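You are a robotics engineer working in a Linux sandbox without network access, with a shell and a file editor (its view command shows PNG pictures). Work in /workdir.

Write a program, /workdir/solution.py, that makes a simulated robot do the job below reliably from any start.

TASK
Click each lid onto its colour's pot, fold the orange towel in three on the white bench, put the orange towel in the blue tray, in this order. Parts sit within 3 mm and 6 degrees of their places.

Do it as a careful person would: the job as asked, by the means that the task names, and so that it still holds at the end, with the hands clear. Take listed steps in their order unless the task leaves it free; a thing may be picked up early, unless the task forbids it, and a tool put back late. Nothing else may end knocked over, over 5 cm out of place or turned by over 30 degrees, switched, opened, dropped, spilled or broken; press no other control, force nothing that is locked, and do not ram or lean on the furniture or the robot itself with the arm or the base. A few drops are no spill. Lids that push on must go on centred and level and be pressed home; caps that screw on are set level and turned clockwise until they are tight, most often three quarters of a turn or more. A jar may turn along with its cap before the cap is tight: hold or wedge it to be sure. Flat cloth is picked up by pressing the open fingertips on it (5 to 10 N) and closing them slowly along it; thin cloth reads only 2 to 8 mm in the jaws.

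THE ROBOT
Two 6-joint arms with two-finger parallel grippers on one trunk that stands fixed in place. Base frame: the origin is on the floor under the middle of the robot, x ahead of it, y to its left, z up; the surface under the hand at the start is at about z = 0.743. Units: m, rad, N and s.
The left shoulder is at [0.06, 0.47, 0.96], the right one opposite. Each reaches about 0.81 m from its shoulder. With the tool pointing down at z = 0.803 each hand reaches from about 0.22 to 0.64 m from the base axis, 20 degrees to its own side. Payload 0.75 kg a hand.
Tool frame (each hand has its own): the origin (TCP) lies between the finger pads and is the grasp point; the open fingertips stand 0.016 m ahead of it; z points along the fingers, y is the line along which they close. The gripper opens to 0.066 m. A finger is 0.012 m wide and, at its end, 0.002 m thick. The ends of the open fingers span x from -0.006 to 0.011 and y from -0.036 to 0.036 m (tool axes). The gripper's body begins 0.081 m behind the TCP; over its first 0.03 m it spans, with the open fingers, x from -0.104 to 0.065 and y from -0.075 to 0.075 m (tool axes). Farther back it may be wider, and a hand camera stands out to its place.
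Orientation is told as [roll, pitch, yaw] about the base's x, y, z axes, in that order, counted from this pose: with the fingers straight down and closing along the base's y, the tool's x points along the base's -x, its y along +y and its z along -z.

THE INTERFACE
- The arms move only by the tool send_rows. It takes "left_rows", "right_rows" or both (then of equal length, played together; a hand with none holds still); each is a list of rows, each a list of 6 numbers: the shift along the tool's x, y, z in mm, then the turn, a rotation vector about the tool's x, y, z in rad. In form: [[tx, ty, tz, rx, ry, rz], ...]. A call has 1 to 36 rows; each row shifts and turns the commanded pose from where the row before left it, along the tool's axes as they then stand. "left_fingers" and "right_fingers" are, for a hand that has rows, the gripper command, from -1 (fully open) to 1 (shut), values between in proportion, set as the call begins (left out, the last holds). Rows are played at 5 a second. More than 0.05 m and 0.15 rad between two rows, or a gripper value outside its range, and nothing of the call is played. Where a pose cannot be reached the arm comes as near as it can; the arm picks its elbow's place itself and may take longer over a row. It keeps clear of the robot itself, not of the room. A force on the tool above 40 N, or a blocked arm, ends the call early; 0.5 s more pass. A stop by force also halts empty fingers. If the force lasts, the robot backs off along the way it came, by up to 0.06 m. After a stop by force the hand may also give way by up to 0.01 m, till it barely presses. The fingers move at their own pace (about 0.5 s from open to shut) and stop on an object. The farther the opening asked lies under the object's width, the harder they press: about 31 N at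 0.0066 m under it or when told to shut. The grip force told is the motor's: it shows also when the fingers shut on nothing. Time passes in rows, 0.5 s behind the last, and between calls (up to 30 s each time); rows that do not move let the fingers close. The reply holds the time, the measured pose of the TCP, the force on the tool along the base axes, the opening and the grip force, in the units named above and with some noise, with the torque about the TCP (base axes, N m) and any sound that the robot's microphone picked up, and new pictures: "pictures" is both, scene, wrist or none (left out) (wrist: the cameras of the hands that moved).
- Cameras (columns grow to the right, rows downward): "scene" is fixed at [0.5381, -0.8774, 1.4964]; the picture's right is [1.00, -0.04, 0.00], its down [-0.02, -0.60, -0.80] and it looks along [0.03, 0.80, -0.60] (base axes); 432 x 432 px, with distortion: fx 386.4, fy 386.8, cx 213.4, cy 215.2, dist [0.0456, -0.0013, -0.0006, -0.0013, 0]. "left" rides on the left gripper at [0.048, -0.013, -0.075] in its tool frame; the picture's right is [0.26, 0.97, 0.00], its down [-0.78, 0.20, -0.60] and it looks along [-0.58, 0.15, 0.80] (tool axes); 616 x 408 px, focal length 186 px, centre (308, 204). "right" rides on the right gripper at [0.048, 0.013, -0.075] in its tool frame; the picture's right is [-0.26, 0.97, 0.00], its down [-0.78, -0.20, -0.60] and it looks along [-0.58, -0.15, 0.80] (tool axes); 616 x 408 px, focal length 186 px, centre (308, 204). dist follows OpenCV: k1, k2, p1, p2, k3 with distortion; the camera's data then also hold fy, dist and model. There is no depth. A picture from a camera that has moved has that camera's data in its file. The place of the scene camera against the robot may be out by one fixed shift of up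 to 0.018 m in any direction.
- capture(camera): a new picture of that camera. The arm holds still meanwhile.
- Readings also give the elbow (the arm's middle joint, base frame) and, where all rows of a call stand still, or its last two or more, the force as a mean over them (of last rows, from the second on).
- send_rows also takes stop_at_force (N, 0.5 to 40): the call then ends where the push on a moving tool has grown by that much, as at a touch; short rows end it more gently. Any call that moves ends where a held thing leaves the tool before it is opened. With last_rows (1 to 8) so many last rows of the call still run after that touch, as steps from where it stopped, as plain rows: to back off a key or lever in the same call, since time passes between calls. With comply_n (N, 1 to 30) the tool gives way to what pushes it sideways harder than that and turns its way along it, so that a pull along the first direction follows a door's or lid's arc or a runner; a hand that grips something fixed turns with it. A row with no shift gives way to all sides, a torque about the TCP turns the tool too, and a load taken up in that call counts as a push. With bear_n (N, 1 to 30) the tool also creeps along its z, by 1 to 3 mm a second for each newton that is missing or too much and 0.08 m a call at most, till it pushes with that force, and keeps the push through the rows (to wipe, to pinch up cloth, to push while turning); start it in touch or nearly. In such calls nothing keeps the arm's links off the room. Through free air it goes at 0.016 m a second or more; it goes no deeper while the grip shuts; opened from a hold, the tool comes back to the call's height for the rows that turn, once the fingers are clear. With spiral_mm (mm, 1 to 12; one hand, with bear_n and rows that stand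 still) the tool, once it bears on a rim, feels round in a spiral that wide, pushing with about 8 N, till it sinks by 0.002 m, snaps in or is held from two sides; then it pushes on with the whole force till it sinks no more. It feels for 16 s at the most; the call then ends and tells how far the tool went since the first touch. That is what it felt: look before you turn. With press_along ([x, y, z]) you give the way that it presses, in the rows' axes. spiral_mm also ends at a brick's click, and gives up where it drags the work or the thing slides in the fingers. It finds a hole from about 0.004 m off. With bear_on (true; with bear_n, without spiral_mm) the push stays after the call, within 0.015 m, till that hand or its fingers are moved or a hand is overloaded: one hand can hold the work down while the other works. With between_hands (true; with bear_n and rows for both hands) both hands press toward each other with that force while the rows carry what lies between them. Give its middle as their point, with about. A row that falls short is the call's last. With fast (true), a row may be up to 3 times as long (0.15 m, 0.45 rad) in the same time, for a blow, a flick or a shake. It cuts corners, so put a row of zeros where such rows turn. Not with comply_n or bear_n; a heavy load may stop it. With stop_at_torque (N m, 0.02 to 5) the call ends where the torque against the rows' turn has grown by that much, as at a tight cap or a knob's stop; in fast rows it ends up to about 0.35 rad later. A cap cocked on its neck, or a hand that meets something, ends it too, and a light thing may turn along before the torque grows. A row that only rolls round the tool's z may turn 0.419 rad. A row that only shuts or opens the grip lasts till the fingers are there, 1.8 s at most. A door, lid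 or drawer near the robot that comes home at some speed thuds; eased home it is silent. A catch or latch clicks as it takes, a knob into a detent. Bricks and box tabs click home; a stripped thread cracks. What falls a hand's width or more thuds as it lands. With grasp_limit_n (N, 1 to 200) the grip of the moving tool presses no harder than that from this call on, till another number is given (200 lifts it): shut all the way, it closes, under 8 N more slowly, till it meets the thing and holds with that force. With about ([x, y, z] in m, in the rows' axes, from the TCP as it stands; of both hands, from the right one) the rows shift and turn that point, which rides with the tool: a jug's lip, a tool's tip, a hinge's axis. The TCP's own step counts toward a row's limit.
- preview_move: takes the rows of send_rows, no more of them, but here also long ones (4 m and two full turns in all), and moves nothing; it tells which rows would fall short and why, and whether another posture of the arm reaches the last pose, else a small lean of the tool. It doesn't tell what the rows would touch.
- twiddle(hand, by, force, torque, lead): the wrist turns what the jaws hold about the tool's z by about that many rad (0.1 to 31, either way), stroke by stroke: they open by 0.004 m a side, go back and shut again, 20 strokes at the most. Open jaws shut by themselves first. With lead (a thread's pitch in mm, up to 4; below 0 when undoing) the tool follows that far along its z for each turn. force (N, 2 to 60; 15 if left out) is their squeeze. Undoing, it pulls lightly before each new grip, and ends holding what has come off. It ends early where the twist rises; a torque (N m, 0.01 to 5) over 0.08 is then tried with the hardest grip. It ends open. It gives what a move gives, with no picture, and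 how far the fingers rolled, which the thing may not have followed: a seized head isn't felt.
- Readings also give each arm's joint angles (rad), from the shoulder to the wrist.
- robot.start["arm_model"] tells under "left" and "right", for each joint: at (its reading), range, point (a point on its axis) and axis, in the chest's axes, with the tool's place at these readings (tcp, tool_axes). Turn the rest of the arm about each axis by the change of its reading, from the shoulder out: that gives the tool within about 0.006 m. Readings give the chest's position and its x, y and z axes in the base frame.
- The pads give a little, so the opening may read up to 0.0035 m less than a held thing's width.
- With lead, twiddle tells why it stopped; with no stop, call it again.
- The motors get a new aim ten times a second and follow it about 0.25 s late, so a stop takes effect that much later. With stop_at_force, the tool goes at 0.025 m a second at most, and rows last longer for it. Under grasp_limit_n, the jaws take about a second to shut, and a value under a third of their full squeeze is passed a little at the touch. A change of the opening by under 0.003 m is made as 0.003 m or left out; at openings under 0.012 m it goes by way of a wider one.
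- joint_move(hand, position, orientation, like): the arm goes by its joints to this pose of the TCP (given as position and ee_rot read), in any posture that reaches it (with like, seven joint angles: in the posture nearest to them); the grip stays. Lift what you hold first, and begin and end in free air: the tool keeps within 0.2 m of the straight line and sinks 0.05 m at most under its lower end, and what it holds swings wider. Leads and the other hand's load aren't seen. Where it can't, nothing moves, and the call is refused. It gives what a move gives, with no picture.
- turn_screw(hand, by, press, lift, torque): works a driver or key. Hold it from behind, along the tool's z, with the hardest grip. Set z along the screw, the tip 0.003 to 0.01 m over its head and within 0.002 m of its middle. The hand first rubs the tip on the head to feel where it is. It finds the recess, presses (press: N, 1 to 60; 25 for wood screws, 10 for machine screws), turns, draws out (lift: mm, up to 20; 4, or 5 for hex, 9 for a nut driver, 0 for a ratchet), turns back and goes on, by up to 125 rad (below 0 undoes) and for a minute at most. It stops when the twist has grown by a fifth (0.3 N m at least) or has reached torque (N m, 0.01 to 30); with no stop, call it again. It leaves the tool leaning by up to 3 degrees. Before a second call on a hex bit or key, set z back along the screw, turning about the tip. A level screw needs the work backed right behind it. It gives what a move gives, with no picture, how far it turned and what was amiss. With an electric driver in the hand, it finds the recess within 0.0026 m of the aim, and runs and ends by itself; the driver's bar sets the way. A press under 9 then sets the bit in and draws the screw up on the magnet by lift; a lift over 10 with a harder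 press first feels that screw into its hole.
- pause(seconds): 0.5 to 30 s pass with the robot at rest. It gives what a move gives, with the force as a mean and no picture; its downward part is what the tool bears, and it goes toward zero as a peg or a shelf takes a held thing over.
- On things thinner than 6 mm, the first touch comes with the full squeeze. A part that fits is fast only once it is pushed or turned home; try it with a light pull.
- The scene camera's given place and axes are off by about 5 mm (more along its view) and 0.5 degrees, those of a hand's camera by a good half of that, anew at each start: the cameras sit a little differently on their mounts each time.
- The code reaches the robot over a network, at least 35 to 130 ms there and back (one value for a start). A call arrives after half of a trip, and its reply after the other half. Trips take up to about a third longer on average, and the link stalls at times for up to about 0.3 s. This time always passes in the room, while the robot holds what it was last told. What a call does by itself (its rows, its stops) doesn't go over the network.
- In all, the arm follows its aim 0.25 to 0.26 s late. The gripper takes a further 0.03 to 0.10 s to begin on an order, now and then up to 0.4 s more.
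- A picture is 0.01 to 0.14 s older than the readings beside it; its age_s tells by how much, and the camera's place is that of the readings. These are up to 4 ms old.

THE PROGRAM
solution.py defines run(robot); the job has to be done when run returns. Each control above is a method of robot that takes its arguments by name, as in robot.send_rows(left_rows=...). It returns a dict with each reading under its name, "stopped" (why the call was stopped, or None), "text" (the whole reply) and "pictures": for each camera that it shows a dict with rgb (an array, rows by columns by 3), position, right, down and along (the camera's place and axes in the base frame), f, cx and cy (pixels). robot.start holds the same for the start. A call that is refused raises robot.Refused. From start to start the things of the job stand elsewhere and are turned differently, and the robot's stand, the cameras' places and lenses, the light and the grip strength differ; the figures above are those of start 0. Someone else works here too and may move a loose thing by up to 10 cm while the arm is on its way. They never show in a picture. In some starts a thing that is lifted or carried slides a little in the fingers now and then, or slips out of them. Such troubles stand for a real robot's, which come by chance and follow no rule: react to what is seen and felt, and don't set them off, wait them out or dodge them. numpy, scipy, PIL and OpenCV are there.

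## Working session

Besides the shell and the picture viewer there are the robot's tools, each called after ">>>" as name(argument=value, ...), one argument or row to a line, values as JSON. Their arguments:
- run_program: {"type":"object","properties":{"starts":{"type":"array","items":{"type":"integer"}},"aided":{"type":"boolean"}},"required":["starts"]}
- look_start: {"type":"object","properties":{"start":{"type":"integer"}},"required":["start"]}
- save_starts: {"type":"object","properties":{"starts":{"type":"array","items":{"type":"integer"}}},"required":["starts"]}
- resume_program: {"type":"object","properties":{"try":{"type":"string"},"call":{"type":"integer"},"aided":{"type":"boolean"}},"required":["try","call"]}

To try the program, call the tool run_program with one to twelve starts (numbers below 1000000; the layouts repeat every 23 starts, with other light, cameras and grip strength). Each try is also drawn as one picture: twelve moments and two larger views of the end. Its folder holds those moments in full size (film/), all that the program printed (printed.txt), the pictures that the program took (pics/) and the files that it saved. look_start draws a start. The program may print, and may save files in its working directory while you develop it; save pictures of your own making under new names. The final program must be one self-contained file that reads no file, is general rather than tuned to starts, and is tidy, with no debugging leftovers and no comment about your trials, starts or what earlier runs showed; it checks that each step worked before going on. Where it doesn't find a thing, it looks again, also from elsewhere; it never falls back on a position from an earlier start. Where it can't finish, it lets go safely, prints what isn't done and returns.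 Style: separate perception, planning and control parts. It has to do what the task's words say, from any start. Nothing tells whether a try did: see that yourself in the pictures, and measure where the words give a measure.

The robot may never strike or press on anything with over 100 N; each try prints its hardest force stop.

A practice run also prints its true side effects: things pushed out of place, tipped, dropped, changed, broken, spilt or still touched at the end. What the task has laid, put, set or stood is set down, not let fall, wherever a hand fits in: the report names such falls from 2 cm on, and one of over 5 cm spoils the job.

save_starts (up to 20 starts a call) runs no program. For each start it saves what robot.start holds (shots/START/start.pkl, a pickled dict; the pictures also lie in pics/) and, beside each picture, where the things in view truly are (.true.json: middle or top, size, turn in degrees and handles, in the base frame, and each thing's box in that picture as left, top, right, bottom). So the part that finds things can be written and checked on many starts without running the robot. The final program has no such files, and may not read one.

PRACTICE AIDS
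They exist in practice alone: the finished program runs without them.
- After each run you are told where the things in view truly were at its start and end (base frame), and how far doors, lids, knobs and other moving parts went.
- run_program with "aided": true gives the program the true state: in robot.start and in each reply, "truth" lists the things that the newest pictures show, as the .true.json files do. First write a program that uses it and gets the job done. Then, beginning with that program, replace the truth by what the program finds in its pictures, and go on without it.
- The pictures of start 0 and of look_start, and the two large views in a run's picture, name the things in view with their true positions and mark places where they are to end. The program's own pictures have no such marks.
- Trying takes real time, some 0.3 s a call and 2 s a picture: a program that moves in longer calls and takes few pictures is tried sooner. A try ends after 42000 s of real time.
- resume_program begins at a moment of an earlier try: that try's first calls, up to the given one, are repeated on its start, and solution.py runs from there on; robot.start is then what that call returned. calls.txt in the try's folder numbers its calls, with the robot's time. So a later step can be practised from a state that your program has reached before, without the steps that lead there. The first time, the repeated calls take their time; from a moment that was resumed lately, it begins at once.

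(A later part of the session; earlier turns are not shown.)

```bash
cd /workdir && cat src/00_head.py src/20_camera.py src/30_fitting.py src/40_things.py
```

```text
import copy
import itertools
from dataclasses import dataclass
from typing import Callable

import cv2
import numpy as np
from scipy import ndimage
from scipy.linalg import block_diag
from scipy.spatial.transform import Rotation

NOMINAL_BENCH_Z, BENCH_HALF = 0.743, np.array([0.35, 0.6])

HUES = {"red": (-3, 17), "orange": (31, 17), "yellow": (58, 19), "green": (132, 28), "blue": (224, 22),
        "purple": (292, 28)}
LID_COLOURS = ("red", "yellow", "green", "blue", "purple")

LID_RADIUS, LID_HEIGHT = 0.0243, 0.016
POT_RIM_RADIUS, POT_RIM_WIDTH, POT_HEIGHT = 0.02025, 0.002, 0.054
POT_SPOTS = 0.055 * np.array([[0, 0, 0], [1, 1, 0], [-1, 1, 0], [-1, -1, 0], [1, -1, 0]])
SEATED_LID_TOP = 0.057
BLOCK_HALF, BLOCK_THICKNESS = np.array([0.085, 0.085]), 0.0175
TRAY_HALF, TRAY_HEIGHT, TRAY_FLOOR, TRAY_FOOT_INSET = np.array([0.184, 0.104]), 0.035, 0.004, 0.004
TOWEL_LENGTH, TOWEL_WIDTH, TOWEL_DIAGONAL, CREASE = 0.38, 0.29, 0.478, 0.008
STRIPE_INSET, STRIPE_WHITE = 0.034, 0.009

FULL_OPENING, PINCH_WIDTH = 0.066, 0.054
PINCH_INSET, TIP_INSET, CORNER_INSET = 0.006, 0.014, 0.02


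# ======================================================================================
# Perception: pictures and colours
# ======================================================================================

class Picture:
    """One picture with its camera model and white-balanced colours."""

    def __init__(self, data, usual_white=None):
        self.rgb = np.asarray(data["rgb"], np.float32)
        self.position = np.array(data["position"], float)
        self.axes = Rotation.from_matrix(np.column_stack([data["right"], data["down"], data["along"]])).as_matrix()
        self.focal = np.array([data["f"], data.get("fy", data["f"])], float)
        self.centre = np.array([data["cx"], data["cy"]], float) - 0.5
        self.dist = np.array(data.get("dist", np.zeros(5)), float)
        self.white = self.bench_colour() if usual_white is None else usual_white * self.exposure(usual_white)
        self.colour = np.minimum(self.rgb / self.white, 255 / self.white.max()).astype(np.float32)
        self.hidden = np.zeros(self.rgb.shape[:2], np.float32)
        self.camera, self.mounting = None, None

    def bench_colour(self):
        """The colour that the white bench has in this picture: that of its palest parts."""
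        values = self.rgb[::3, ::3].reshape(-1, 3)
        palest, unclipped = (part[part.min(1) >= 0.75 * np.percentile(part.min(1), 97)]
                             for part in (values, values[values.max(1) < 250]))
        return np.median(unit(unclipped), axis=0) * np.median(np.linalg.norm(palest, axis=1))

    def exposure(self, usual_white):
        """How much brighter than usual the white things are in this picture."""
        colour = np.minimum(self.rgb[::3, ::3] / usual_white, 255 / usual_white.max())
        floor = colour.min(-1)
        greys = floor[(floor > 0.8 * colour.max(-1)) & (floor > 0.65 * np.percentile(floor, 98))]
        return float(np.clip(np.percentile(greys, 70), 0.45, 1.6)) if len(greys) > 100 else 1.0

    def project(self, points):
        local = (np.asarray(points) - self.position) @ self.axes
        xy = local[..., :2] / np.maximum(local[..., 2:], 1e-3)
        if self.dist.any():
            k1, k2, p1, p2, k3 = self.dist
            x, y = np.clip(xy[..., 0], -1.5, 1.5), np.clip(xy[..., 1], -1.5, 1.5)
            r2 = x * x + y * y
            gain = 1 + r2 * (k1 + r2 * (k2 + r2 * k3))
            xy = np.stack([x * gain + 2 * p1 * x * y + p2 * (r2 + 2 * x * x),
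                           y * gain + 2 * p2 * x * y + p1 * (r2 + 2 * y * y)], -1)
        return xy * self.focal + self.centre

    def rays(self, pixels):
        xy = (np.asarray(pixels, float) - self.centre) / self.focal
        if self.dist.any():
            xy = cv2.undistortPoints(xy.reshape(-1, 1, 2), np.eye(3), self.dist).reshape(xy.shape)
        return unit(np.concatenate([xy, np.ones_like(xy[..., :1])], -1) @ self.axes.T)

    def on_plane(self, pixels, point, normal=UP):
        rays = self.rays(pixels)
        reach = (np.asarray(point) - self.position) @ normal / np.minimum(rays @ normal, -1e-3)
        return self.position + rays * reach[..., None]

    def shows(self, pixels, border=1):
        size = np.array(self.rgb.shape[1::-1])
        return np.all((pixels >= border) & (pixels <= size - 1 - border), axis=-1)

    def sees(self, points):
        pixels = self.project(points)
        return self.shows(pixels, 5) & (sample(self.hidden, pixels) < 0.01)

    def hiding(self, mask):
        """The same picture with more of it counted as hidden."""
        other = copy.copy(self)
        other.hidden = np.maximum(self.hidden, mask)
        return other


def sample(image, pixels):
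    """Interpolated image values at an array of (column, row) places; zero outside."""
    pixels = np.asarray(pixels, np.float32)
    flat = np.clip(pixels.reshape(-1, 2), -1e4, 1e4)
    grid = np.concatenate([flat, np.zeros((1024 - len(flat) % 1024, 2), np.float32)]).reshape(-1, 1024, 2)
    values = cv2.remap(image, grid, None, cv2.INTER_LINEAR, borderMode=cv2.BORDER_CONSTANT)
    return values.reshape((-1,) + image.shape[2:])[:len(flat)].reshape(pixels.shape[:-1] + image.shape[2:])


def hsv(colour):
    """Hue in degrees, saturation and value of an array of colours."""
    flat = np.ascontiguousarray(colour, np.float32).reshape(-1, 1, 3)
    return np.moveaxis(cv2.cvtColor(flat, cv2.COLOR_RGB2HSV).reshape(colour.shape), -1, 0)


def has_hue(colour, name, least_saturation=0.3, least_value=0.2):
    hue, saturation, value = hsv(colour)
    middle, width = HUES[name]
    return (np.abs(wrap(hue - middle, 360)) < width) & (saturation > least_saturation) & (value > least_value)


def purity(colour, name):
    """How purely each pixel shows a hue, whatever its brightness; zero on anything grey."""
    pure = cv2.cvtColor(np.float32([[[HUES[name][0] % 360, 1, 1]]]), cv2.COLOR_HSV2RGB)[0, 0]
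    return np.maximum(colour @ unit(pure - pure.mean()).astype(np.float32) / (colour.max(-1) + 0.1), 0)


def disc(radius):
    return cv2.getStructuringElement(cv2.MORPH_ELLIPSE, (2 * int(round(radius)) + 1,) * 2)


def morph(mask, operation, radius):
    return cv2.morphologyEx(mask.astype(np.uint8), operation, disc(radius)) > 0


def regions(mask, least_area=1):
    """The connected parts of a mask, largest first."""
    count, labels, stats, _ = cv2.connectedComponentsWithStats(mask.astype(np.uint8))
    order = sorted(range(1, count), key=lambda k: -stats[k, cv2.CC_STAT_AREA])
    return [labels == k for k in order if stats[k, cv2.CC_STAT_AREA] >= least_area]


class TopView:
    """A picture redrawn from straight above for things at one height; columns run along x, rows along y."""

    def __init__(self, picture, z, low=(0.15, -0.7), high=(1.0, 1.05), cell=0.002):
        self.low, self.cell, self.z = np.array(low, float), cell, z
        x, y = np.meshgrid(*[a + cell * np.arange(round((b - a) / cell)) for a, b in zip(low, high)])
        self.grid = np.stack([x, y], -1)
        pixels = picture.project(np.stack([x, y, np.full_like(x, z)], -1))
        self.colour = sample(picture.colour, pixels)
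        self.seen = sample(1 - picture.hidden, pixels) > 0.99

    def place(self, cells):
        return self.low + np.asarray(cells, float) * self.cell

    def cells(self, places):
        return (np.asarray(places, float)[..., :2] - self.low) / self.cell

    def at(self, image, places):
        return sample(np.asarray(image, np.float32), self.cells(places))


# ======================================================================================
# Perception: fitting known outlines to a picture
# ======================================================================================

LOOSE = [0.04, 0.04, 0.03, 0.08, 0.08, 0.08]
LEVEL = [0.04, 0.04, 0.004, 0.007, 0.007, 0.1]
PERCHED = [0.01, 0.01, 0.004, 0.15, 0.15, 0.001]
IN_HAND = [0.004, 0.004, 0.004, 0.05, 0.05, 0.001]


@dataclass
class Contour:
    """Points on an outline in the thing's own frame, and the detector that finds them in a picture."""
    points: np.ndarray
    tangents: np.ndarray
    outward: np.ndarray
    detect: Callable

    def part(self, chosen):
        return Contour(self.points[chosen], self.tangents[chosen], self.outward[chosen], self.detect)


@dataclass
class Fit(Pose):
    """A fitted pose, its covariance, and for each contour how many of its points were confirmed."""
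    covariance: np.ndarray = None
    support: np.ndarray = None


def peak_of(response, steps):
    """For each row, the place and height of its highest inner peak."""
    inner = response[:, 1:-1]
    peaks = np.where((inner >= response[:, :-2]) & (inner >= response[:, 2:]), inner, 0)
    rows, k = np.arange(len(response)), peaks.argmax(1)
    before, top, after = response[rows, k], response[rows, k + 1], response[rows, k + 2]
    between = np.clip(0.5 * (after - before) / np.maximum(2 * top - before - after, 1e-9), -0.5, 0.5)
    return steps[k + 1] + between * (steps[1] - steps[0]), peaks[rows, k]


def step_detector(picture, channel, least, hidden=None):
    """Finds where a channel falls off most steeply outward, and there the place where the two colours mix evenly."""
    smooth = cv2.GaussianBlur(np.asarray(channel, np.float32), (0, 0), 0.8)
    clear = 1 - (picture.hidden if hidden is None else np.maximum(picture.hidden, hidden))

    def detect(pixels, normals, reach, _):
        steps = np.arange(-reach, reach + 0.01, 0.5)
        line = pixels[:, None] + normals[:, None] * steps[:, None]
        fall = sample(smooth, line - 1.5 * normals[:, None]) - sample(smooth, line + 1.5 * normals[:, None])
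        offsets, strength = peak_of(fall, steps)
        edges = pixels + normals * offsets[:, None]
        profile = sample(picture.colour, edges[:, None] + normals[:, None] * np.linspace(-2.25, 2.25, 10)[:, None])
        profile = profile - profile[:, -1:]
        inside = np.sum(profile * profile[:, :1], -1) / (np.sum(profile[:, :1] ** 2, -1) + 1e-6)
        offsets = offsets + np.clip(0.5 * np.clip(inside, 0, 1).sum(1) - 2.5, -1, 1)
        return offsets, (strength > least) & (sample(clear, edges) > 0.99)
    return detect


def ridge_detector(channel, hidden, width, least):
    """Finds the middle of a bright line of the given width in metres."""
    smooth = cv2.GaussianBlur(np.asarray(channel, np.float32), (0, 0), 0.7)

    def detect(pixels, normals, reach, pixels_per_metre):
        steps = np.arange(-reach, reach + 0.01, 0.5)
        line = pixels[:, None] + normals[:, None] * steps[:, None]
        side = (normals * np.maximum(width * pixels_per_metre, 2.0)[:, None])[:, None]
        middle = (sample(smooth, line - side / 4) + sample(smooth, line) + sample(smooth, line + side / 4)) / 3
        rise = middle - np.maximum(sample(smooth, line - side), sample(smooth, line + side))
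        offsets, strength = peak_of(middle * (ndimage.maximum_filter1d(rise, 3) > least), steps)
        return offsets, (strength > 0) & (sample(1 - hidden, pixels + normals * offsets[:, None]) > 0.99)
    return detect


def match_contour(picture, contour, pose, reach):
    """Edge pixels found near a contour, their normals, and which of them count."""
    points = pose.place(contour.points)
    pixels = picture.project(points)
    tangents = picture.project(points + 1e-4 * contour.tangents @ pose.axes.T) - pixels
    normals = unit(tangents[:, ::-1] * [1, -1])
    scale = np.sum((picture.project(points + 1e-4 * contour.outward @ pose.axes.T) - pixels) * normals, 1) / 1e-4
    normals *= np.sign(scale)[:, None]
    offsets, found = contour.detect(pixels, normals, reach, np.abs(scale))
    edges = pixels + normals * offsets[:, None]
    return edges, normals, found & picture.shows(edges, 5)


def search_reaches(picture, guess, doubt):
    """Search ranges in pixels that narrow from the guess's uncertainty in metres to the edge's own blur."""
    return np.geomspace(np.clip(doubt * picture.focal[0] / distance(guess.position, picture.position), 5, 45), 2.5, 7)


def fit_outline(picture, shape, guess, spread, reaches, least_support):
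    """Moves a rigid shape from a guessed pose onto the edges in a picture; None if too few edges agree.

    `shape` gives the contours as seen from a viewpoint in the thing's frame, `spread` is the guess's
    uncertainty (three shifts, three turns) and `reaches` are the search ranges of the rounds in pixels.
    """
    pose = Fit(guess.position.copy(), guess.axes.copy())
    prior = np.diag(1 / np.square(spread))
    for reach in reaches:
        contours = [contour for contour in shape(pose.local(picture.position)) if len(contour.points)]
        edges, normals, found = map(np.concatenate, zip(*[match_contour(picture, c, pose, reach) for c in contours]))
        model = np.concatenate([c.points for c in contours])
        scale = max(reach / 5, 0.6)
        for _ in range(4):
            points = pose.place(model)
            pixels = picture.project(points)
            miss = np.sum((pixels - edges) * normals, 1)
            slope = np.stack([np.sum((picture.project(points + 1e-5 * e) - pixels) * normals, 1) / 1e-5
                              for e in np.eye(3)], 1)
            jacobian = np.hstack([slope, np.cross(points - pose.position, slope)])
            weighted = jacobian.T * (found / (1 + (miss / scale) ** 2) / (2 * scale) ** 2)
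            strayed = np.r_[pose.position - guess.position, turn_vector(pose.axes @ guess.axes.T)]
            pose.covariance = np.linalg.inv(weighted @ jacobian + prior)
            change = -pose.covariance @ (weighted @ miss + prior @ strayed)
            pose.position, pose.axes = pose.position + change[:3], turn(change[3:]) @ pose.axes
    confirmed = np.split(found & (np.abs(miss) < 1.5), np.cumsum([len(c.points) for c in contours])[:-1])
    pose.support = np.array([part.sum() for part in confirmed])
    return pose if pose.support.sum() >= max(least_support, 0.5 * picture.sees(points).sum()) else None


def circle(radius, count=48):
    """Points and outward directions round a level circle."""
    angles = np.linspace(0, 2 * np.pi, count, endpoint=False)
    outward = np.stack([np.cos(angles), np.sin(angles), np.zeros(count)], 1)
    return outward * radius, outward


def ring(centre, radius, detect):
    points, outward = circle(radius)
    return Contour(centre + points, np.cross(UP, outward), outward, detect)


def rectangle(half, count=24, corner=0.02):
    """Points and outward directions along the sides of a level rectangle, without its corners."""
    points, outward = [], []
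    for normal in ([1, 0, 0], [0, 1, 0], [-1, 0, 0], [0, -1, 0]):
        along = np.cross(UP, normal) * (at_height(half, 0) - corner)
        points.append(at_height(half, 0) * normal + np.linspace(-1, 1, count)[:, None] * along)
        outward.append(np.tile(np.array(normal, float), (count, 1)))
    return np.concatenate(points), np.concatenate(outward)


def prism_contour(base, height, viewpoint, detect, foot_inset=0.0):
    """The silhouette of an upright prism: its foot where a wall faces the viewer, else its top."""
    points, outward = base
    faces_away = np.sum((viewpoint - points - UP * height) * (outward * height - UP * foot_inset), 1) < 0
    return Contour(points + np.where(faces_away[:, None], UP * height, -foot_inset * outward), np.cross(UP, outward),
                   outward, detect)


# ======================================================================================
# Perception: the fingers, the tray, the pot block and the lids
# ======================================================================================

FINGER_EDGES = (((-0.002, 0.0331, 0.012), (-0.0186, 0.0368, -0.045), (-1, -1, 0)),
                ((0.0015, 0.0328, 0.016), (0.0075, 0.0328, 0.016), (0, -1, 1)),
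                ((0.0095, 0.0355, 0.013), (0.0172, 0.0469, -0.02), (1, 0, 0)))
FINGER_BODY = np.array([(-0.001, 0, 0.016), (0.009, 0, 0.016), (0.009, 0.002, 0.016), (0.023, 0.022, -0.044),
                        (0.023, 0.003, -0.044), (-0.024, 0.004, -0.064), (0.024, 0.003, -0.066),
                        (0.025, 0.05, -0.066), (-0.024, 0.05, -0.066)])


def mounted_picture(picture, tool, opening):
    """A hand's picture given in the tool frame, with the camera's true place found from the open fingers."""
    picture.position, picture.axes = tool.relative(picture)
    detect = step_detector(picture, -np.minimum(picture.colour.max(-1), 0.7), 0.08)
    contours = [Contour(np.linspace(a, b, 14) * side, np.tile(unit(np.subtract(b, a)) * side, (14, 1)),
                        np.tile(unit(outward) * side, (14, 1)), detect)
                for a, b, outward in FINGER_EDGES for side in ([1, 1, 1], [1, -1, 1])]
    fit = fit_outline(picture, lambda _: contours, ORIGIN, [0.004] * 6, (30, 20, 10, 5, 3), 58)
    if fit:
        picture.position, picture.axes = fit.relative(picture)
    return picture.hiding(finger_mask(picture, ORIGIN, opening))


def finger_mask(picture, tool, opening):
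    """The pixels that the hand's own fingers cover."""
    mask = np.zeros(picture.rgb.shape[:2], np.uint8)
    for side in ([1, 1, 1], [1, -1, 1]):
        pixels = picture.project(tool.place((FINGER_BODY + [0, opening / 2, 0]) * side))
        cv2.fillConvexPoly(mask, cv2.convexHull(np.clip(pixels, -2e4, 2e4).round().astype(np.int32)), 1)
    return morph(mask, cv2.MORPH_DILATE, 3).astype(np.float32)


def lid_mask(picture, lid, margin):
    mask = np.zeros(picture.rgb.shape[:2], np.uint8)
    points = np.concatenate([circle(LID_RADIUS + margin)[0] + UP * z for z in (-margin / 2, LID_HEIGHT + margin)])
    cv2.fillConvexPoly(mask, cv2.convexHull(picture.project(lid.place(points)).round().astype(np.int32)), 1)
    return mask.astype(np.float32)


def spot_bench(picture):
    """A rough pose of the bench: the rectangle of its size that is paler than what lies beyond each of its edges."""
    view = TopView(picture, NOMINAL_BENCH_Z, low=(-0.7, -1.3), high=(1.9, 1.3), cell=0.01)
    paleness = np.where(view.seen, np.clip(view.colour.min(-1), 0.4, 1.2), np.nan).astype(np.float32)
    halves = np.round(BENCH_HALF / view.cell).astype(int)
    best = (0.0, None)
    for yaw in np.arange(-75.0, 76):
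        straighten = cv2.getRotationMatrix2D((len(paleness) / 2,) * 2, yaw, 1)
        straight = cv2.warpAffine(paleness, straighten, paleness.shape, borderValue=np.nan)
        score = 0.0
        for (axis, half, length), side in itertools.product(zip((1, 0), halves, 2 * halves[::-1]), (-1, 1)):
            fall = np.nan_to_num(np.roll(straight, 2 * side, axis) - np.roll(straight, -2 * side, axis))
            fall = np.clip(fall, -0.1, 0.1) + 0.2 * fall
            score = score + np.roll(ndimage.uniform_filter1d(fall, length, 1 - axis), -side * half, axis)
        if score.max() > best[0]:
            row, column = np.unravel_index(score.argmax(), score.shape)
            centre = view.place(cv2.invertAffineTransform(straighten) @ [column, row, 1])
            best = (score.max(), Pose(at_height(centre, NOMINAL_BENCH_Z), turn_z(np.radians(yaw))))
    return best[1]


def fit_bench(picture, guess, doubt):
    vivid = morph(np.ptp(picture.colour, axis=-1) > 0.33, cv2.MORPH_DILATE, 3)
    detect = step_detector(picture, np.clip(picture.colour.min(-1), 0.45, 0.9), 0.08, vivid)
    points, outward = rectangle(BENCH_HALF, 90)
    contours = [Contour(points, np.cross(UP, outward), outward, detect)]
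    return fit_outline(picture, lambda _: contours, guess, LOOSE, search_reaches(picture, guess, doubt), 50)


def spot_tray(picture, bench_z):
    """A rough pose of the tray, if the picture shows nearly all of it."""
    view = TopView(picture, bench_z + TRAY_HEIGHT / 2, cell=0.003)
    blue = morph(has_hue(view.colour, "blue", 0.35, 0.3), cv2.MORPH_OPEN, 2)
    for region in regions(blue, 2 * TRAY_HALF.prod() / view.cell ** 2):
        centre, sides, angle = cv2.minAreaRect(view.grid[region].astype(np.float32))
        if np.allclose(sorted(sides), 2 * TRAY_HALF[::-1], atol=0.07):
            return Pose(at_height(centre, bench_z), turn_z(wrap(np.radians(angle + 90 * (sides[0] < sides[1])), np.pi)))
    return None


def fit_tray(picture, guess, doubt):
    detect = step_detector(picture, np.clip(purity(picture.colour, "blue"), 0.1, 0.28), 0.08)
    base = rectangle(TRAY_HALF)
    return fit_outline(picture, lambda viewpoint: [prism_contour(base, TRAY_HEIGHT, viewpoint, detect, TRAY_FOOT_INSET)],
                       guess, LOOSE, search_reaches(picture, guess, doubt), 40)


def spot_block(picture, bench_z):
    """A rough pose of the block: the five colours in the pots' pattern, on dark wood."""
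    view = TopView(picture, bench_z + POT_HEIGHT - 0.008, cell=0.004)
    layers = np.stack([cv2.blur((has_hue(view.colour, name, 0.42, 0.28) & view.seen).astype(np.float32), (7, 7))
                       for name in LID_COLOURS], -1)
    layers = np.maximum(np.sqrt(np.abs(layers)), 0.3 * ~view.seen[..., None])
    wood = cv2.blur(((view.colour.max(-1) < 0.6) & view.seen).astype(np.float32), (35, 35))
    best = (0.0, None)
    for yaw in np.radians(np.arange(0, 90, 5)):
        shifts = np.round(POT_SPOTS @ turn_z(yaw).T / view.cell).astype(int)
        at_spots = np.stack([np.roll(layers, -shift[1::-1], (0, 1)) for shift in shifts])
        score = np.minimum(at_spots.max(0).mean(-1), at_spots.max(-1).mean(0)) * np.minimum(0.5 + 2 * wood, 1)
        if score.max() > best[0]:
            centre = view.grid[np.unravel_index(score.argmax(), score.shape)]
            best = (score.max(), Pose(at_height(centre, bench_z), turn_z(yaw)))
    return best[1] if best[0] > 0.47 else None


def fit_block(picture, guess, doubt, lids, spread=LOOSE):
    """The block by its outline and, for each pot, its white rim or the top of the lid named in `lids`."""
    value = picture.colour.min(-1)
    vivid = morph(np.ptp(picture.colour, axis=-1) > 0.3, cv2.MORPH_DILATE, 3)
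    edge = step_detector(picture, -np.minimum(value, 0.7), 0.1, vivid)
    mouth = step_detector(picture, -np.minimum(value, 0.7), 0.1)
    rim = ridge_detector(value, picture.hidden, POT_RIM_WIDTH, 0.07)
    tops = {pot: step_detector(picture, purity(picture.colour, name), 0.1) for pot, name in lids.items()}

    def pot_contour(pot, viewpoint):
        spot = POT_SPOTS[pot]
        if pot in tops:
            top = ring(at_height(spot, SEATED_LID_TOP), LID_RADIUS - 0.0004, tops[pot])
            return top.part(np.sum((viewpoint - top.points) * top.outward, 1) < 0)
        if distance(viewpoint, at_height(spot, POT_HEIGHT)) < 0.17:
            return ring(at_height(spot, POT_HEIGHT), POT_RIM_RADIUS - POT_RIM_WIDTH / 2, mouth)
        return ring(at_height(spot, POT_HEIGHT), POT_RIM_RADIUS, rim)

    def shape(viewpoint):
        outline = prism_contour(rectangle(BLOCK_HALF, 24, 0.006), BLOCK_THICKNESS, viewpoint, edge)
        rising = (viewpoint - outline.points) / (viewpoint - outline.points)[:, 2:]
        sight_lines = outline.points + np.linspace(0, POT_HEIGHT - BLOCK_THICKNESS, 5)[:, None, None] * rising
        past_pots = np.linalg.norm((sight_lines[:, :, None] - POT_SPOTS)[..., :2], axis=-1).min((0, 2)) > LID_RADIUS
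        return [pot_contour(pot, viewpoint) for pot in range(len(POT_SPOTS))] + [outline.part(past_pots)]
    return fit_outline(picture, shape, guess, spread, search_reaches(picture, guess, doubt), 25)


def pot_colours(picture, block):
    """For each lid colour, how much of each pot's mouth shows that colour."""
    mouth = np.concatenate([circle(radius, 16)[0] for radius in (0.004, 0.009, 0.014)])
    pixels = picture.project(block.place(POT_SPOTS[:, None] + mouth + UP * (POT_HEIGHT - 0.003)))
    colour, seen = sample(picture.colour, pixels), sample(1 - picture.hidden, pixels)
    return np.array([(has_hue(colour, name) * seen).mean(1) for name in LID_COLOURS])


def shows_rim(picture, block, pot):
    """Whether a pot's white rim can be seen, so that it has no lid on."""
    rings = [circle(radius, 24)[0] for radius in POT_RIM_RADIUS + np.linspace(-0.0015, 0.0015, 5)]
    centre = at_height(POT_SPOTS[pot], POT_HEIGHT)
    rim, inside = (sample(picture.colour, picture.project(block.place(centre + points))).min(-1)
                   for points in (np.array(rings), circle(0.015, 24)[0]))
    return np.mean(rim.max(0) > inside + 0.15) > 0.5


def assign_pots(picture, block):
    """Which pot has which colour, if at least four of them show theirs."""
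    shares, names = pot_colours(picture, block), range(len(LID_COLOURS))
    pots = max(itertools.permutations(names), key=lambda order: shares[names, order].sum())
    return dict(zip(LID_COLOURS, pots)) if np.sum(shares[names, pots] > 0.3) >= 4 else None


def spot_lid(picture, name, bench, tray, block):
    """A rough place of a lid that lies loose on the bench."""
    view = TopView(picture, bench.position[2] + LID_HEIGHT * 0.6)
    masks = [morph(has_hue(view.colour, name, least, 0.3) & view.seen, cv2.MORPH_OPEN, 5) for least in (0.25, 0.14)]
    full = np.pi * (LID_RADIUS / view.cell) ** 2
    best = (0.0, None)
    for region in itertools.chain(*[regions(mask, 0.45 * full) for mask in masks]):
        places = view.grid[region]
        centre = at_height(places.mean(0), bench.position[2])
        if len(places) > 2.4 * full or np.ptp(places, axis=0).max() > 0.095 or hides(picture, block, centre + UP * 0.01):
            continue
        if outside(bench, BENCH_HALF, centre) > -0.012 or outside(tray, TRAY_HALF, centre) < 0.02:
            continue
        around = view.at(view.colour, centre + circle(0.045)[0])
        on_white = np.mean((around.min(-1) > 0.45) & (hsv(around)[1] < 0.22))
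        score = on_white * min(len(places) / full, 1) * purity(view.colour[region], name).mean()
        if on_white > 0.25 and score > best[0]:
            best = (score, centre)
    return best[1]


def hides(picture, block, point):
    """Whether the block with its pots stands between the camera and a point."""
    if block is None:
        return False
    solids = [at_height(BLOCK_HALF, 0) * np.sign(POT_SPOTS[1:])]
    solids += [np.concatenate([circle(LID_RADIUS, 12)[0] + at_height(spot, z) for z in (0.01, 0.065)])
               for spot in POT_SPOTS]
    pixel = tuple(map(float, picture.project(point)))
    return any(cv2.pointPolygonTest(cv2.convexHull(picture.project(block.place(solid)).astype(np.float32)), pixel,
                                    False) >= 0 for solid in solids)


def clutter_under_fingers(picture, tool):
    """The share of the ground round the open fingertips that shows something other than the bench."""
    spots = np.concatenate([tool.place(FINGERTIP + [0, side * 0.041, 0]) + circle(0.009, 8)[0] for side in (1, -1)])
    _, saturation, value = hsv(sample(picture.colour, picture.project(spots)))
    return float(np.mean(picture.sees(spots) & ((saturation > 0.25) | (value < 0.35))))


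def fit_lid(picture, name, guess, doubt, spread=LEVEL):
    """The pose of a lid, by the middle of its underside."""
    detect = step_detector(picture, purity(picture.colour, name), 0.08)
    base = circle(LID_RADIUS, 64)
    return fit_outline(picture, lambda viewpoint: [prism_contour(base, LID_HEIGHT, viewpoint, detect)],
                       guess, spread, search_reaches(picture, guess, doubt), 18)
```

```bash
cd /workdir && cat src/43_towel.py
```

```text
# ======================================================================================
# Perception: the towel
# ======================================================================================

@dataclass
class Hold:
    """One point or two by which to lift the towel, and the way into the cloth at each.

    `span` is the length of cloth between them and `drop` how far it will hang down. A hold is `clean` if it
    takes the two corners of a hem that lies out straight and whole.
    """
    points: np.ndarray
    inward: np.ndarray
    span: float
    drop: float
    clean: bool = False


@dataclass
class Sheet:
    """A rectangle of cloth; `along` is the way from one striped end toward the other."""
    centre: np.ndarray
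    along: np.ndarray
    length: float
    width: float

    def point(self, ahead, aside):
        return self.centre + np.multiply.outer(ahead, self.along) + np.multiply.outer(aside, across(self.along))

    def turned(self, quarters):
        """The same rectangle with `along` turned by so many right angles."""
        sides = (self.width, self.length) if quarters % 2 else (self.length, self.width)
        return Sheet(self.centre, direction(heading(self.along) + quarters * np.pi / 2), *sides)

    def corners(self, end):
        return self.point(end * self.length / 2, np.array([-0.5, 0.5]) * self.width)


class Towel:
    """The towel as one picture shows it: its outline, counter-clockwise, and its white stripes."""

    STEP, HEADINGS = 0.004, 12

    def __init__(self, view, mask):
        self.view, self.mask = view, mask
        self.area = mask.sum() * view.cell ** 2
        self.centre = view.grid[mask].mean(0)
        self.whole = bool(view.seen[morph(mask, cv2.MORPH_DILATE, 2)].all())
        self.depth = ndimage.distance_transform_edt(mask) * view.cell
        self.outline = self.trace()
        self.inward, self.bend, self.corners = self.find_corners()
        self.stripes = self.find_stripes()

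    def trace(self):
        cells = max(cv2.findContours(self.mask.astype(np.uint8), cv2.RETR_EXTERNAL, cv2.CHAIN_APPROX_NONE)[0], key=len)
        points = self.view.place(cells[::int(np.sign(cv2.contourArea(cells, True))), 0])
        points = ndimage.gaussian_filter1d(points, 1.2, axis=0, mode="wrap")
        marks = np.cumsum(np.linalg.norm(points - np.roll(points, 1, 0), axis=1))
        wanted = np.linspace(0, marks[-1], round(marks[-1] / self.STEP), endpoint=False)
        return np.column_stack([np.interp(wanted, marks, values, period=marks[-1]) for values in points.T])

    def find_corners(self):
        """Along the outline, the way into the cloth and how sharply it bends; and where it bends most."""
        points = self.outline
        before, after = unit(points - np.roll(points, 6, 0)), unit(np.roll(points, -6, 0) - points)
        bend = np.arctan2(np.sum(across(before) * after, 1), np.sum(before * after, 1))
        peaks = np.flatnonzero(bend == ndimage.maximum_filter1d(bend, 9, mode="wrap"))
        return across(unit(before + after)), bend, peaks[bend[peaks] >= min(0.45, np.median(bend[peaks]))]

    def find_stripes(self):
        """For each heading, a map of how clearly a pale band runs that way."""
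        saturation = hsv(self.view.colour)[1]
        pale = np.clip(0.92 - saturation / np.median(saturation[self.mask]), 0, 0.4) / 0.4
        pale = (pale * morph(self.mask, cv2.MORPH_ERODE, 0.004 / self.view.cell)).astype(np.float32)
        x, y = np.meshgrid(*[np.arange(-16, 17) * self.view.cell] * 2)
        maps = []
        for c, s in map(direction, np.arange(self.HEADINGS) * np.pi / self.HEADINGS):
            window, aside = np.exp(-0.5 * ((c * x + s * y) / 0.009) ** 2), c * y - s * x
            bands = [window * (np.abs(aside - middle) < half) for middle, half in ((0, 0.007), (0.014, 0.004), (-0.014, 0.004))]
            band, *flanks = [cv2.filter2D(pale, -1, kernel / kernel.sum()) for kernel in bands]
            maps.append(band - np.maximum(*flanks))
        maps = np.array(maps)
        return np.clip((maps - np.maximum(np.roll(maps, self.HEADINGS // 2, 0), 0) - 0.04) / 0.12, 0, 1)

    def striped(self, places, ways):
        """How clearly stripes run the given ways at the given places."""
        index = np.round(np.arctan2(ways[..., 1], ways[..., 0]) / np.pi * self.HEADINGS).astype(int) % self.HEADINGS
        cells = np.clip(np.round(self.view.cells(places)).astype(int), 0, np.array(self.mask.shape[::-1]) - 1)
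        return self.stripes[index, cells[..., 1], cells[..., 0]]

    def hems(self, least_trust):
        """Holds on the stretches of the outline that run from corner to corner beside a stripe, the best first."""
        points, count = self.outline, len(self.outline)
        beside = np.max([self.striped(points + depth * self.inward, across(self.inward) + slant * self.inward)
                         for depth in np.arange(0.008, 0.05, 0.003) for slant in (-0.2, 0.2)], 0)
        options = []
        for ends in map(list, itertools.permutations(self.corners, 2)):
            stretch = (ends[0] + np.arange((ends[1] - ends[0]) % count + 1)) % count
            length, chord = len(stretch) * self.STEP / TOWEL_WIDTH, distance(*points[ends]) / TOWEL_WIDTH
            trust = beside[stretch].mean()
            merit = length * (trust - 0.5) + 0.5 * chord - 4 * max(length - 1.04, 0) + 0.15 * np.minimum(self.bend[ends], 1.5).sum()
            if chord > 0.55 and length < 1.2 and trust > least_trust:
                options.append((-merit, stretch, trust))
        holds, used = [], np.zeros(count, bool)
        for _, stretch, trust in sorted(options, key=lambda option: option[0]):
            if not used[stretch[1:-1]].any():
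                used[stretch] = True
                holds.append(self.hem_hold(stretch, trust))
        return holds

    def hem_hold(self, stretch, trust):
        ends, inset = stretch[[0, -1]], round(CORNER_INSET / self.STEP)
        chord = self.outline[ends[1]] - self.outline[ends[0]]
        span, drop = min(len(stretch) * self.STEP, TOWEL_WIDTH) - 2 * CORNER_INSET, TOWEL_LENGTH - PINCH_INSET - PINCH_WIDTH / 2
        inward = across(unit([chord, chord]))
        points = self.outline[stretch[[inset, -1 - inset]]] + PINCH_INSET * inward
        on_cloth = self.view.at(self.depth, points + PINCH_WIDTH / 2 * inward).min() > 0.006
        if abs(np.linalg.norm(chord) - TOWEL_WIDTH) < 0.025 and trust > 0.8 and on_cloth:
            return Hold(points, inward, span, drop, True)
        return self.corner_hold(ends, span, drop)

    def corner_hold(self, corners, span, drop):
        return Hold(self.outline[corners] + TIP_INSET * self.inward[corners], self.inward[corners], span, drop)

    def diagonals(self):
        """A hold on two corners that lie so far apart that they must be opposite ones, if there are such."""
        ends = max(map(list, itertools.combinations(self.corners, 2)), key=lambda pair: distance(*self.outline[pair]))
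        span = min(distance(*self.outline[ends]), TOWEL_DIAGONAL) - 2 * CORNER_INSET
        return [self.corner_hold(ends, span, TOWEL_DIAGONAL / 2)] if span > TOWEL_LENGTH else []

    def tips(self, origin):
        """Holds on single corners of the outline, the farthest from a place first."""
        order = np.argsort(-np.linalg.norm(self.outline[self.corners] - origin, axis=1))
        return [self.corner_hold([corner], 0.0, TOWEL_DIAGONAL - 2 * CORNER_INSET) for corner in self.corners[order[:3]]]

    def sheet(self, about_along):
        """The rectangle that the outline's straight parts follow, with `along` nearest to the given way."""
        points = self.outline
        tangent = unit(np.roll(points, -8, 0) - np.roll(points, 8, 0))
        angles = np.arctan2(tangent[:, 1], tangent[:, 0])
        angle = np.angle(np.exp(4j * angles).sum()) / 4
        angle += np.median(wrap(angles - angle, np.pi / 2))
        along = direction(heading(about_along) + wrap(angle - heading(about_along), np.pi / 2))
        normals = np.array([along, across(along), -along, -across(along)])
        sides = [np.median((points @ normal)[np.argsort(across(tangent) @ normal)[:len(points) // 9]]) for normal in normals]
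        return Sheet(sides @ normals / 2, along, sides[0] + sides[2], sides[1] + sides[3])

    def nearest(self, places):
        """For each place, the nearest point of the outline."""
        return self.outline[np.linalg.norm(self.outline - places[:, None], axis=-1).argmin(1)]

    def crossings(self, sheet, aside):
        """Where a line along the rectangle, this far from its middle, enters the cloth and leaves it."""
        line = sheet.point(np.arange(-0.25, 0.25, 0.001), aside)
        return line[np.flatnonzero(self.view.at(self.mask, line) > 0.5)[[0, -1]]]

    def inmost(self, place):
        """The point nearest to a place that has room for both fingers on the cloth."""
        points = self.view.grid[self.depth >= min(0.04, self.depth.max())]
        return points[np.linalg.norm(points - place, axis=1).argmin()]

    def surround(self, margin):
        points = self.outline[::5] + margin * unit(self.outline[::5] - self.centre)
        return np.c_[points, np.full(len(points), self.view.z)]

    def lies_in(self, tray):
        return bool(outside(tray, TRAY_HALF, self.surround(0)).max() < 0)

    def touches(self, tray):
        return bool(outside(tray, TRAY_HALF, self.surround(0)).min() < 0)

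    def folded_sheet(self, folds, about_along, slack):
        """The towel's rectangle if it looks as it should with one fold or with two; else None.

        Its size and outline must be right within `slack`, and the top flap must show its double stripe, which a
        curled or tucked hem does not.
        """
        sheet = self.sheet(about_along)
        if folds == 2 and sheet.length > sheet.width:
            sheet = sheet.turned(1)
        misses = [sheet.length - TOWEL_LENGTH * (3 - folds) / 3, sheet.width - TOWEL_WIDTH, self.raggedness(sheet)]
        flap = sheet.length if folds == 2 else TOWEL_LENGTH - CREASE - sheet.length
        stripe = sheet.length / 2 - flap + STRIPE_INSET
        white = max(self.white_across(sheet, side * stripe) for side in (1, -1)[:folds])
        return sheet if np.abs(misses).max() < slack and white > STRIPE_WHITE / 2 else None

    def raggedness(self, sheet):
        """How far the outline strays from a rectangle at most, or falls short of one of its corners."""
        local = np.abs((self.outline - sheet.centre) @ np.column_stack([sheet.along, across(sheet.along)]))
        corners = np.concatenate([sheet.corners(-1), sheet.corners(1)])
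        return float(max(np.abs(np.max(local - [sheet.length / 2, sheet.width / 2], 1)).max(),
                         np.linalg.norm(self.nearest(corners) - corners, axis=1).max()))

    def white_across(self, sheet, ahead):
        """How wide a band of white runs across most of a rectangle at about the given place."""
        step = 0.001
        places = sheet.point(ahead + np.arange(-0.028, 0.028, step)[:, None], np.linspace(-0.45, 0.45, 45) * sheet.width)
        saturation = hsv(self.view.at(self.view.colour, places))[1]
        pale = np.maximum(1 - saturation / (np.percentile(saturation, 60, axis=0) + 1e-6), 0)
        return step * np.percentile(np.sum(pale * (self.view.at(self.depth, places) > 0.004), 0), 30)


def outside(box, half, points):
    """How far points lie outside a level rectangle, seen from above; below zero inside it."""
    return np.max(np.abs(box.local(points)[..., :2]) - half, axis=-1)


def towel_mask(view, bench):
    """The largest orange patch on the bench, with its stripes and stains; None if there is none."""
    on_bench = np.all(np.abs((view.grid - bench.position[:2]) @ bench.axes[:2, :2]) < BENCH_HALF + 0.003, -1)
    orange = has_hue(view.colour, "orange", 0.4, 0.33) & view.seen & on_bench
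    orange = morph(morph(orange, cv2.MORPH_OPEN, 0.002 / view.cell), cv2.MORPH_CLOSE, 0.012 / view.cell)
    patches = [patch for patch in regions(orange, 0.005 / view.cell ** 2) if np.median(view.colour[patch].max(-1)) > 0.5]
    return ndimage.binary_fill_holes(patches[0]) if patches else None


def see_towel(picture, bench, height):
    z = bench.position[2] + height
    view = TopView(picture, z, cell=0.004)
    mask = towel_mask(view, bench)
    if mask is not None:
        view = TopView(picture, z, view.grid[mask].min(0) - 0.04, view.grid[mask].max(0) + 0.04, 0.0015)
        mask = towel_mask(view, bench)
    return None if mask is None else Towel(view, mask)
```

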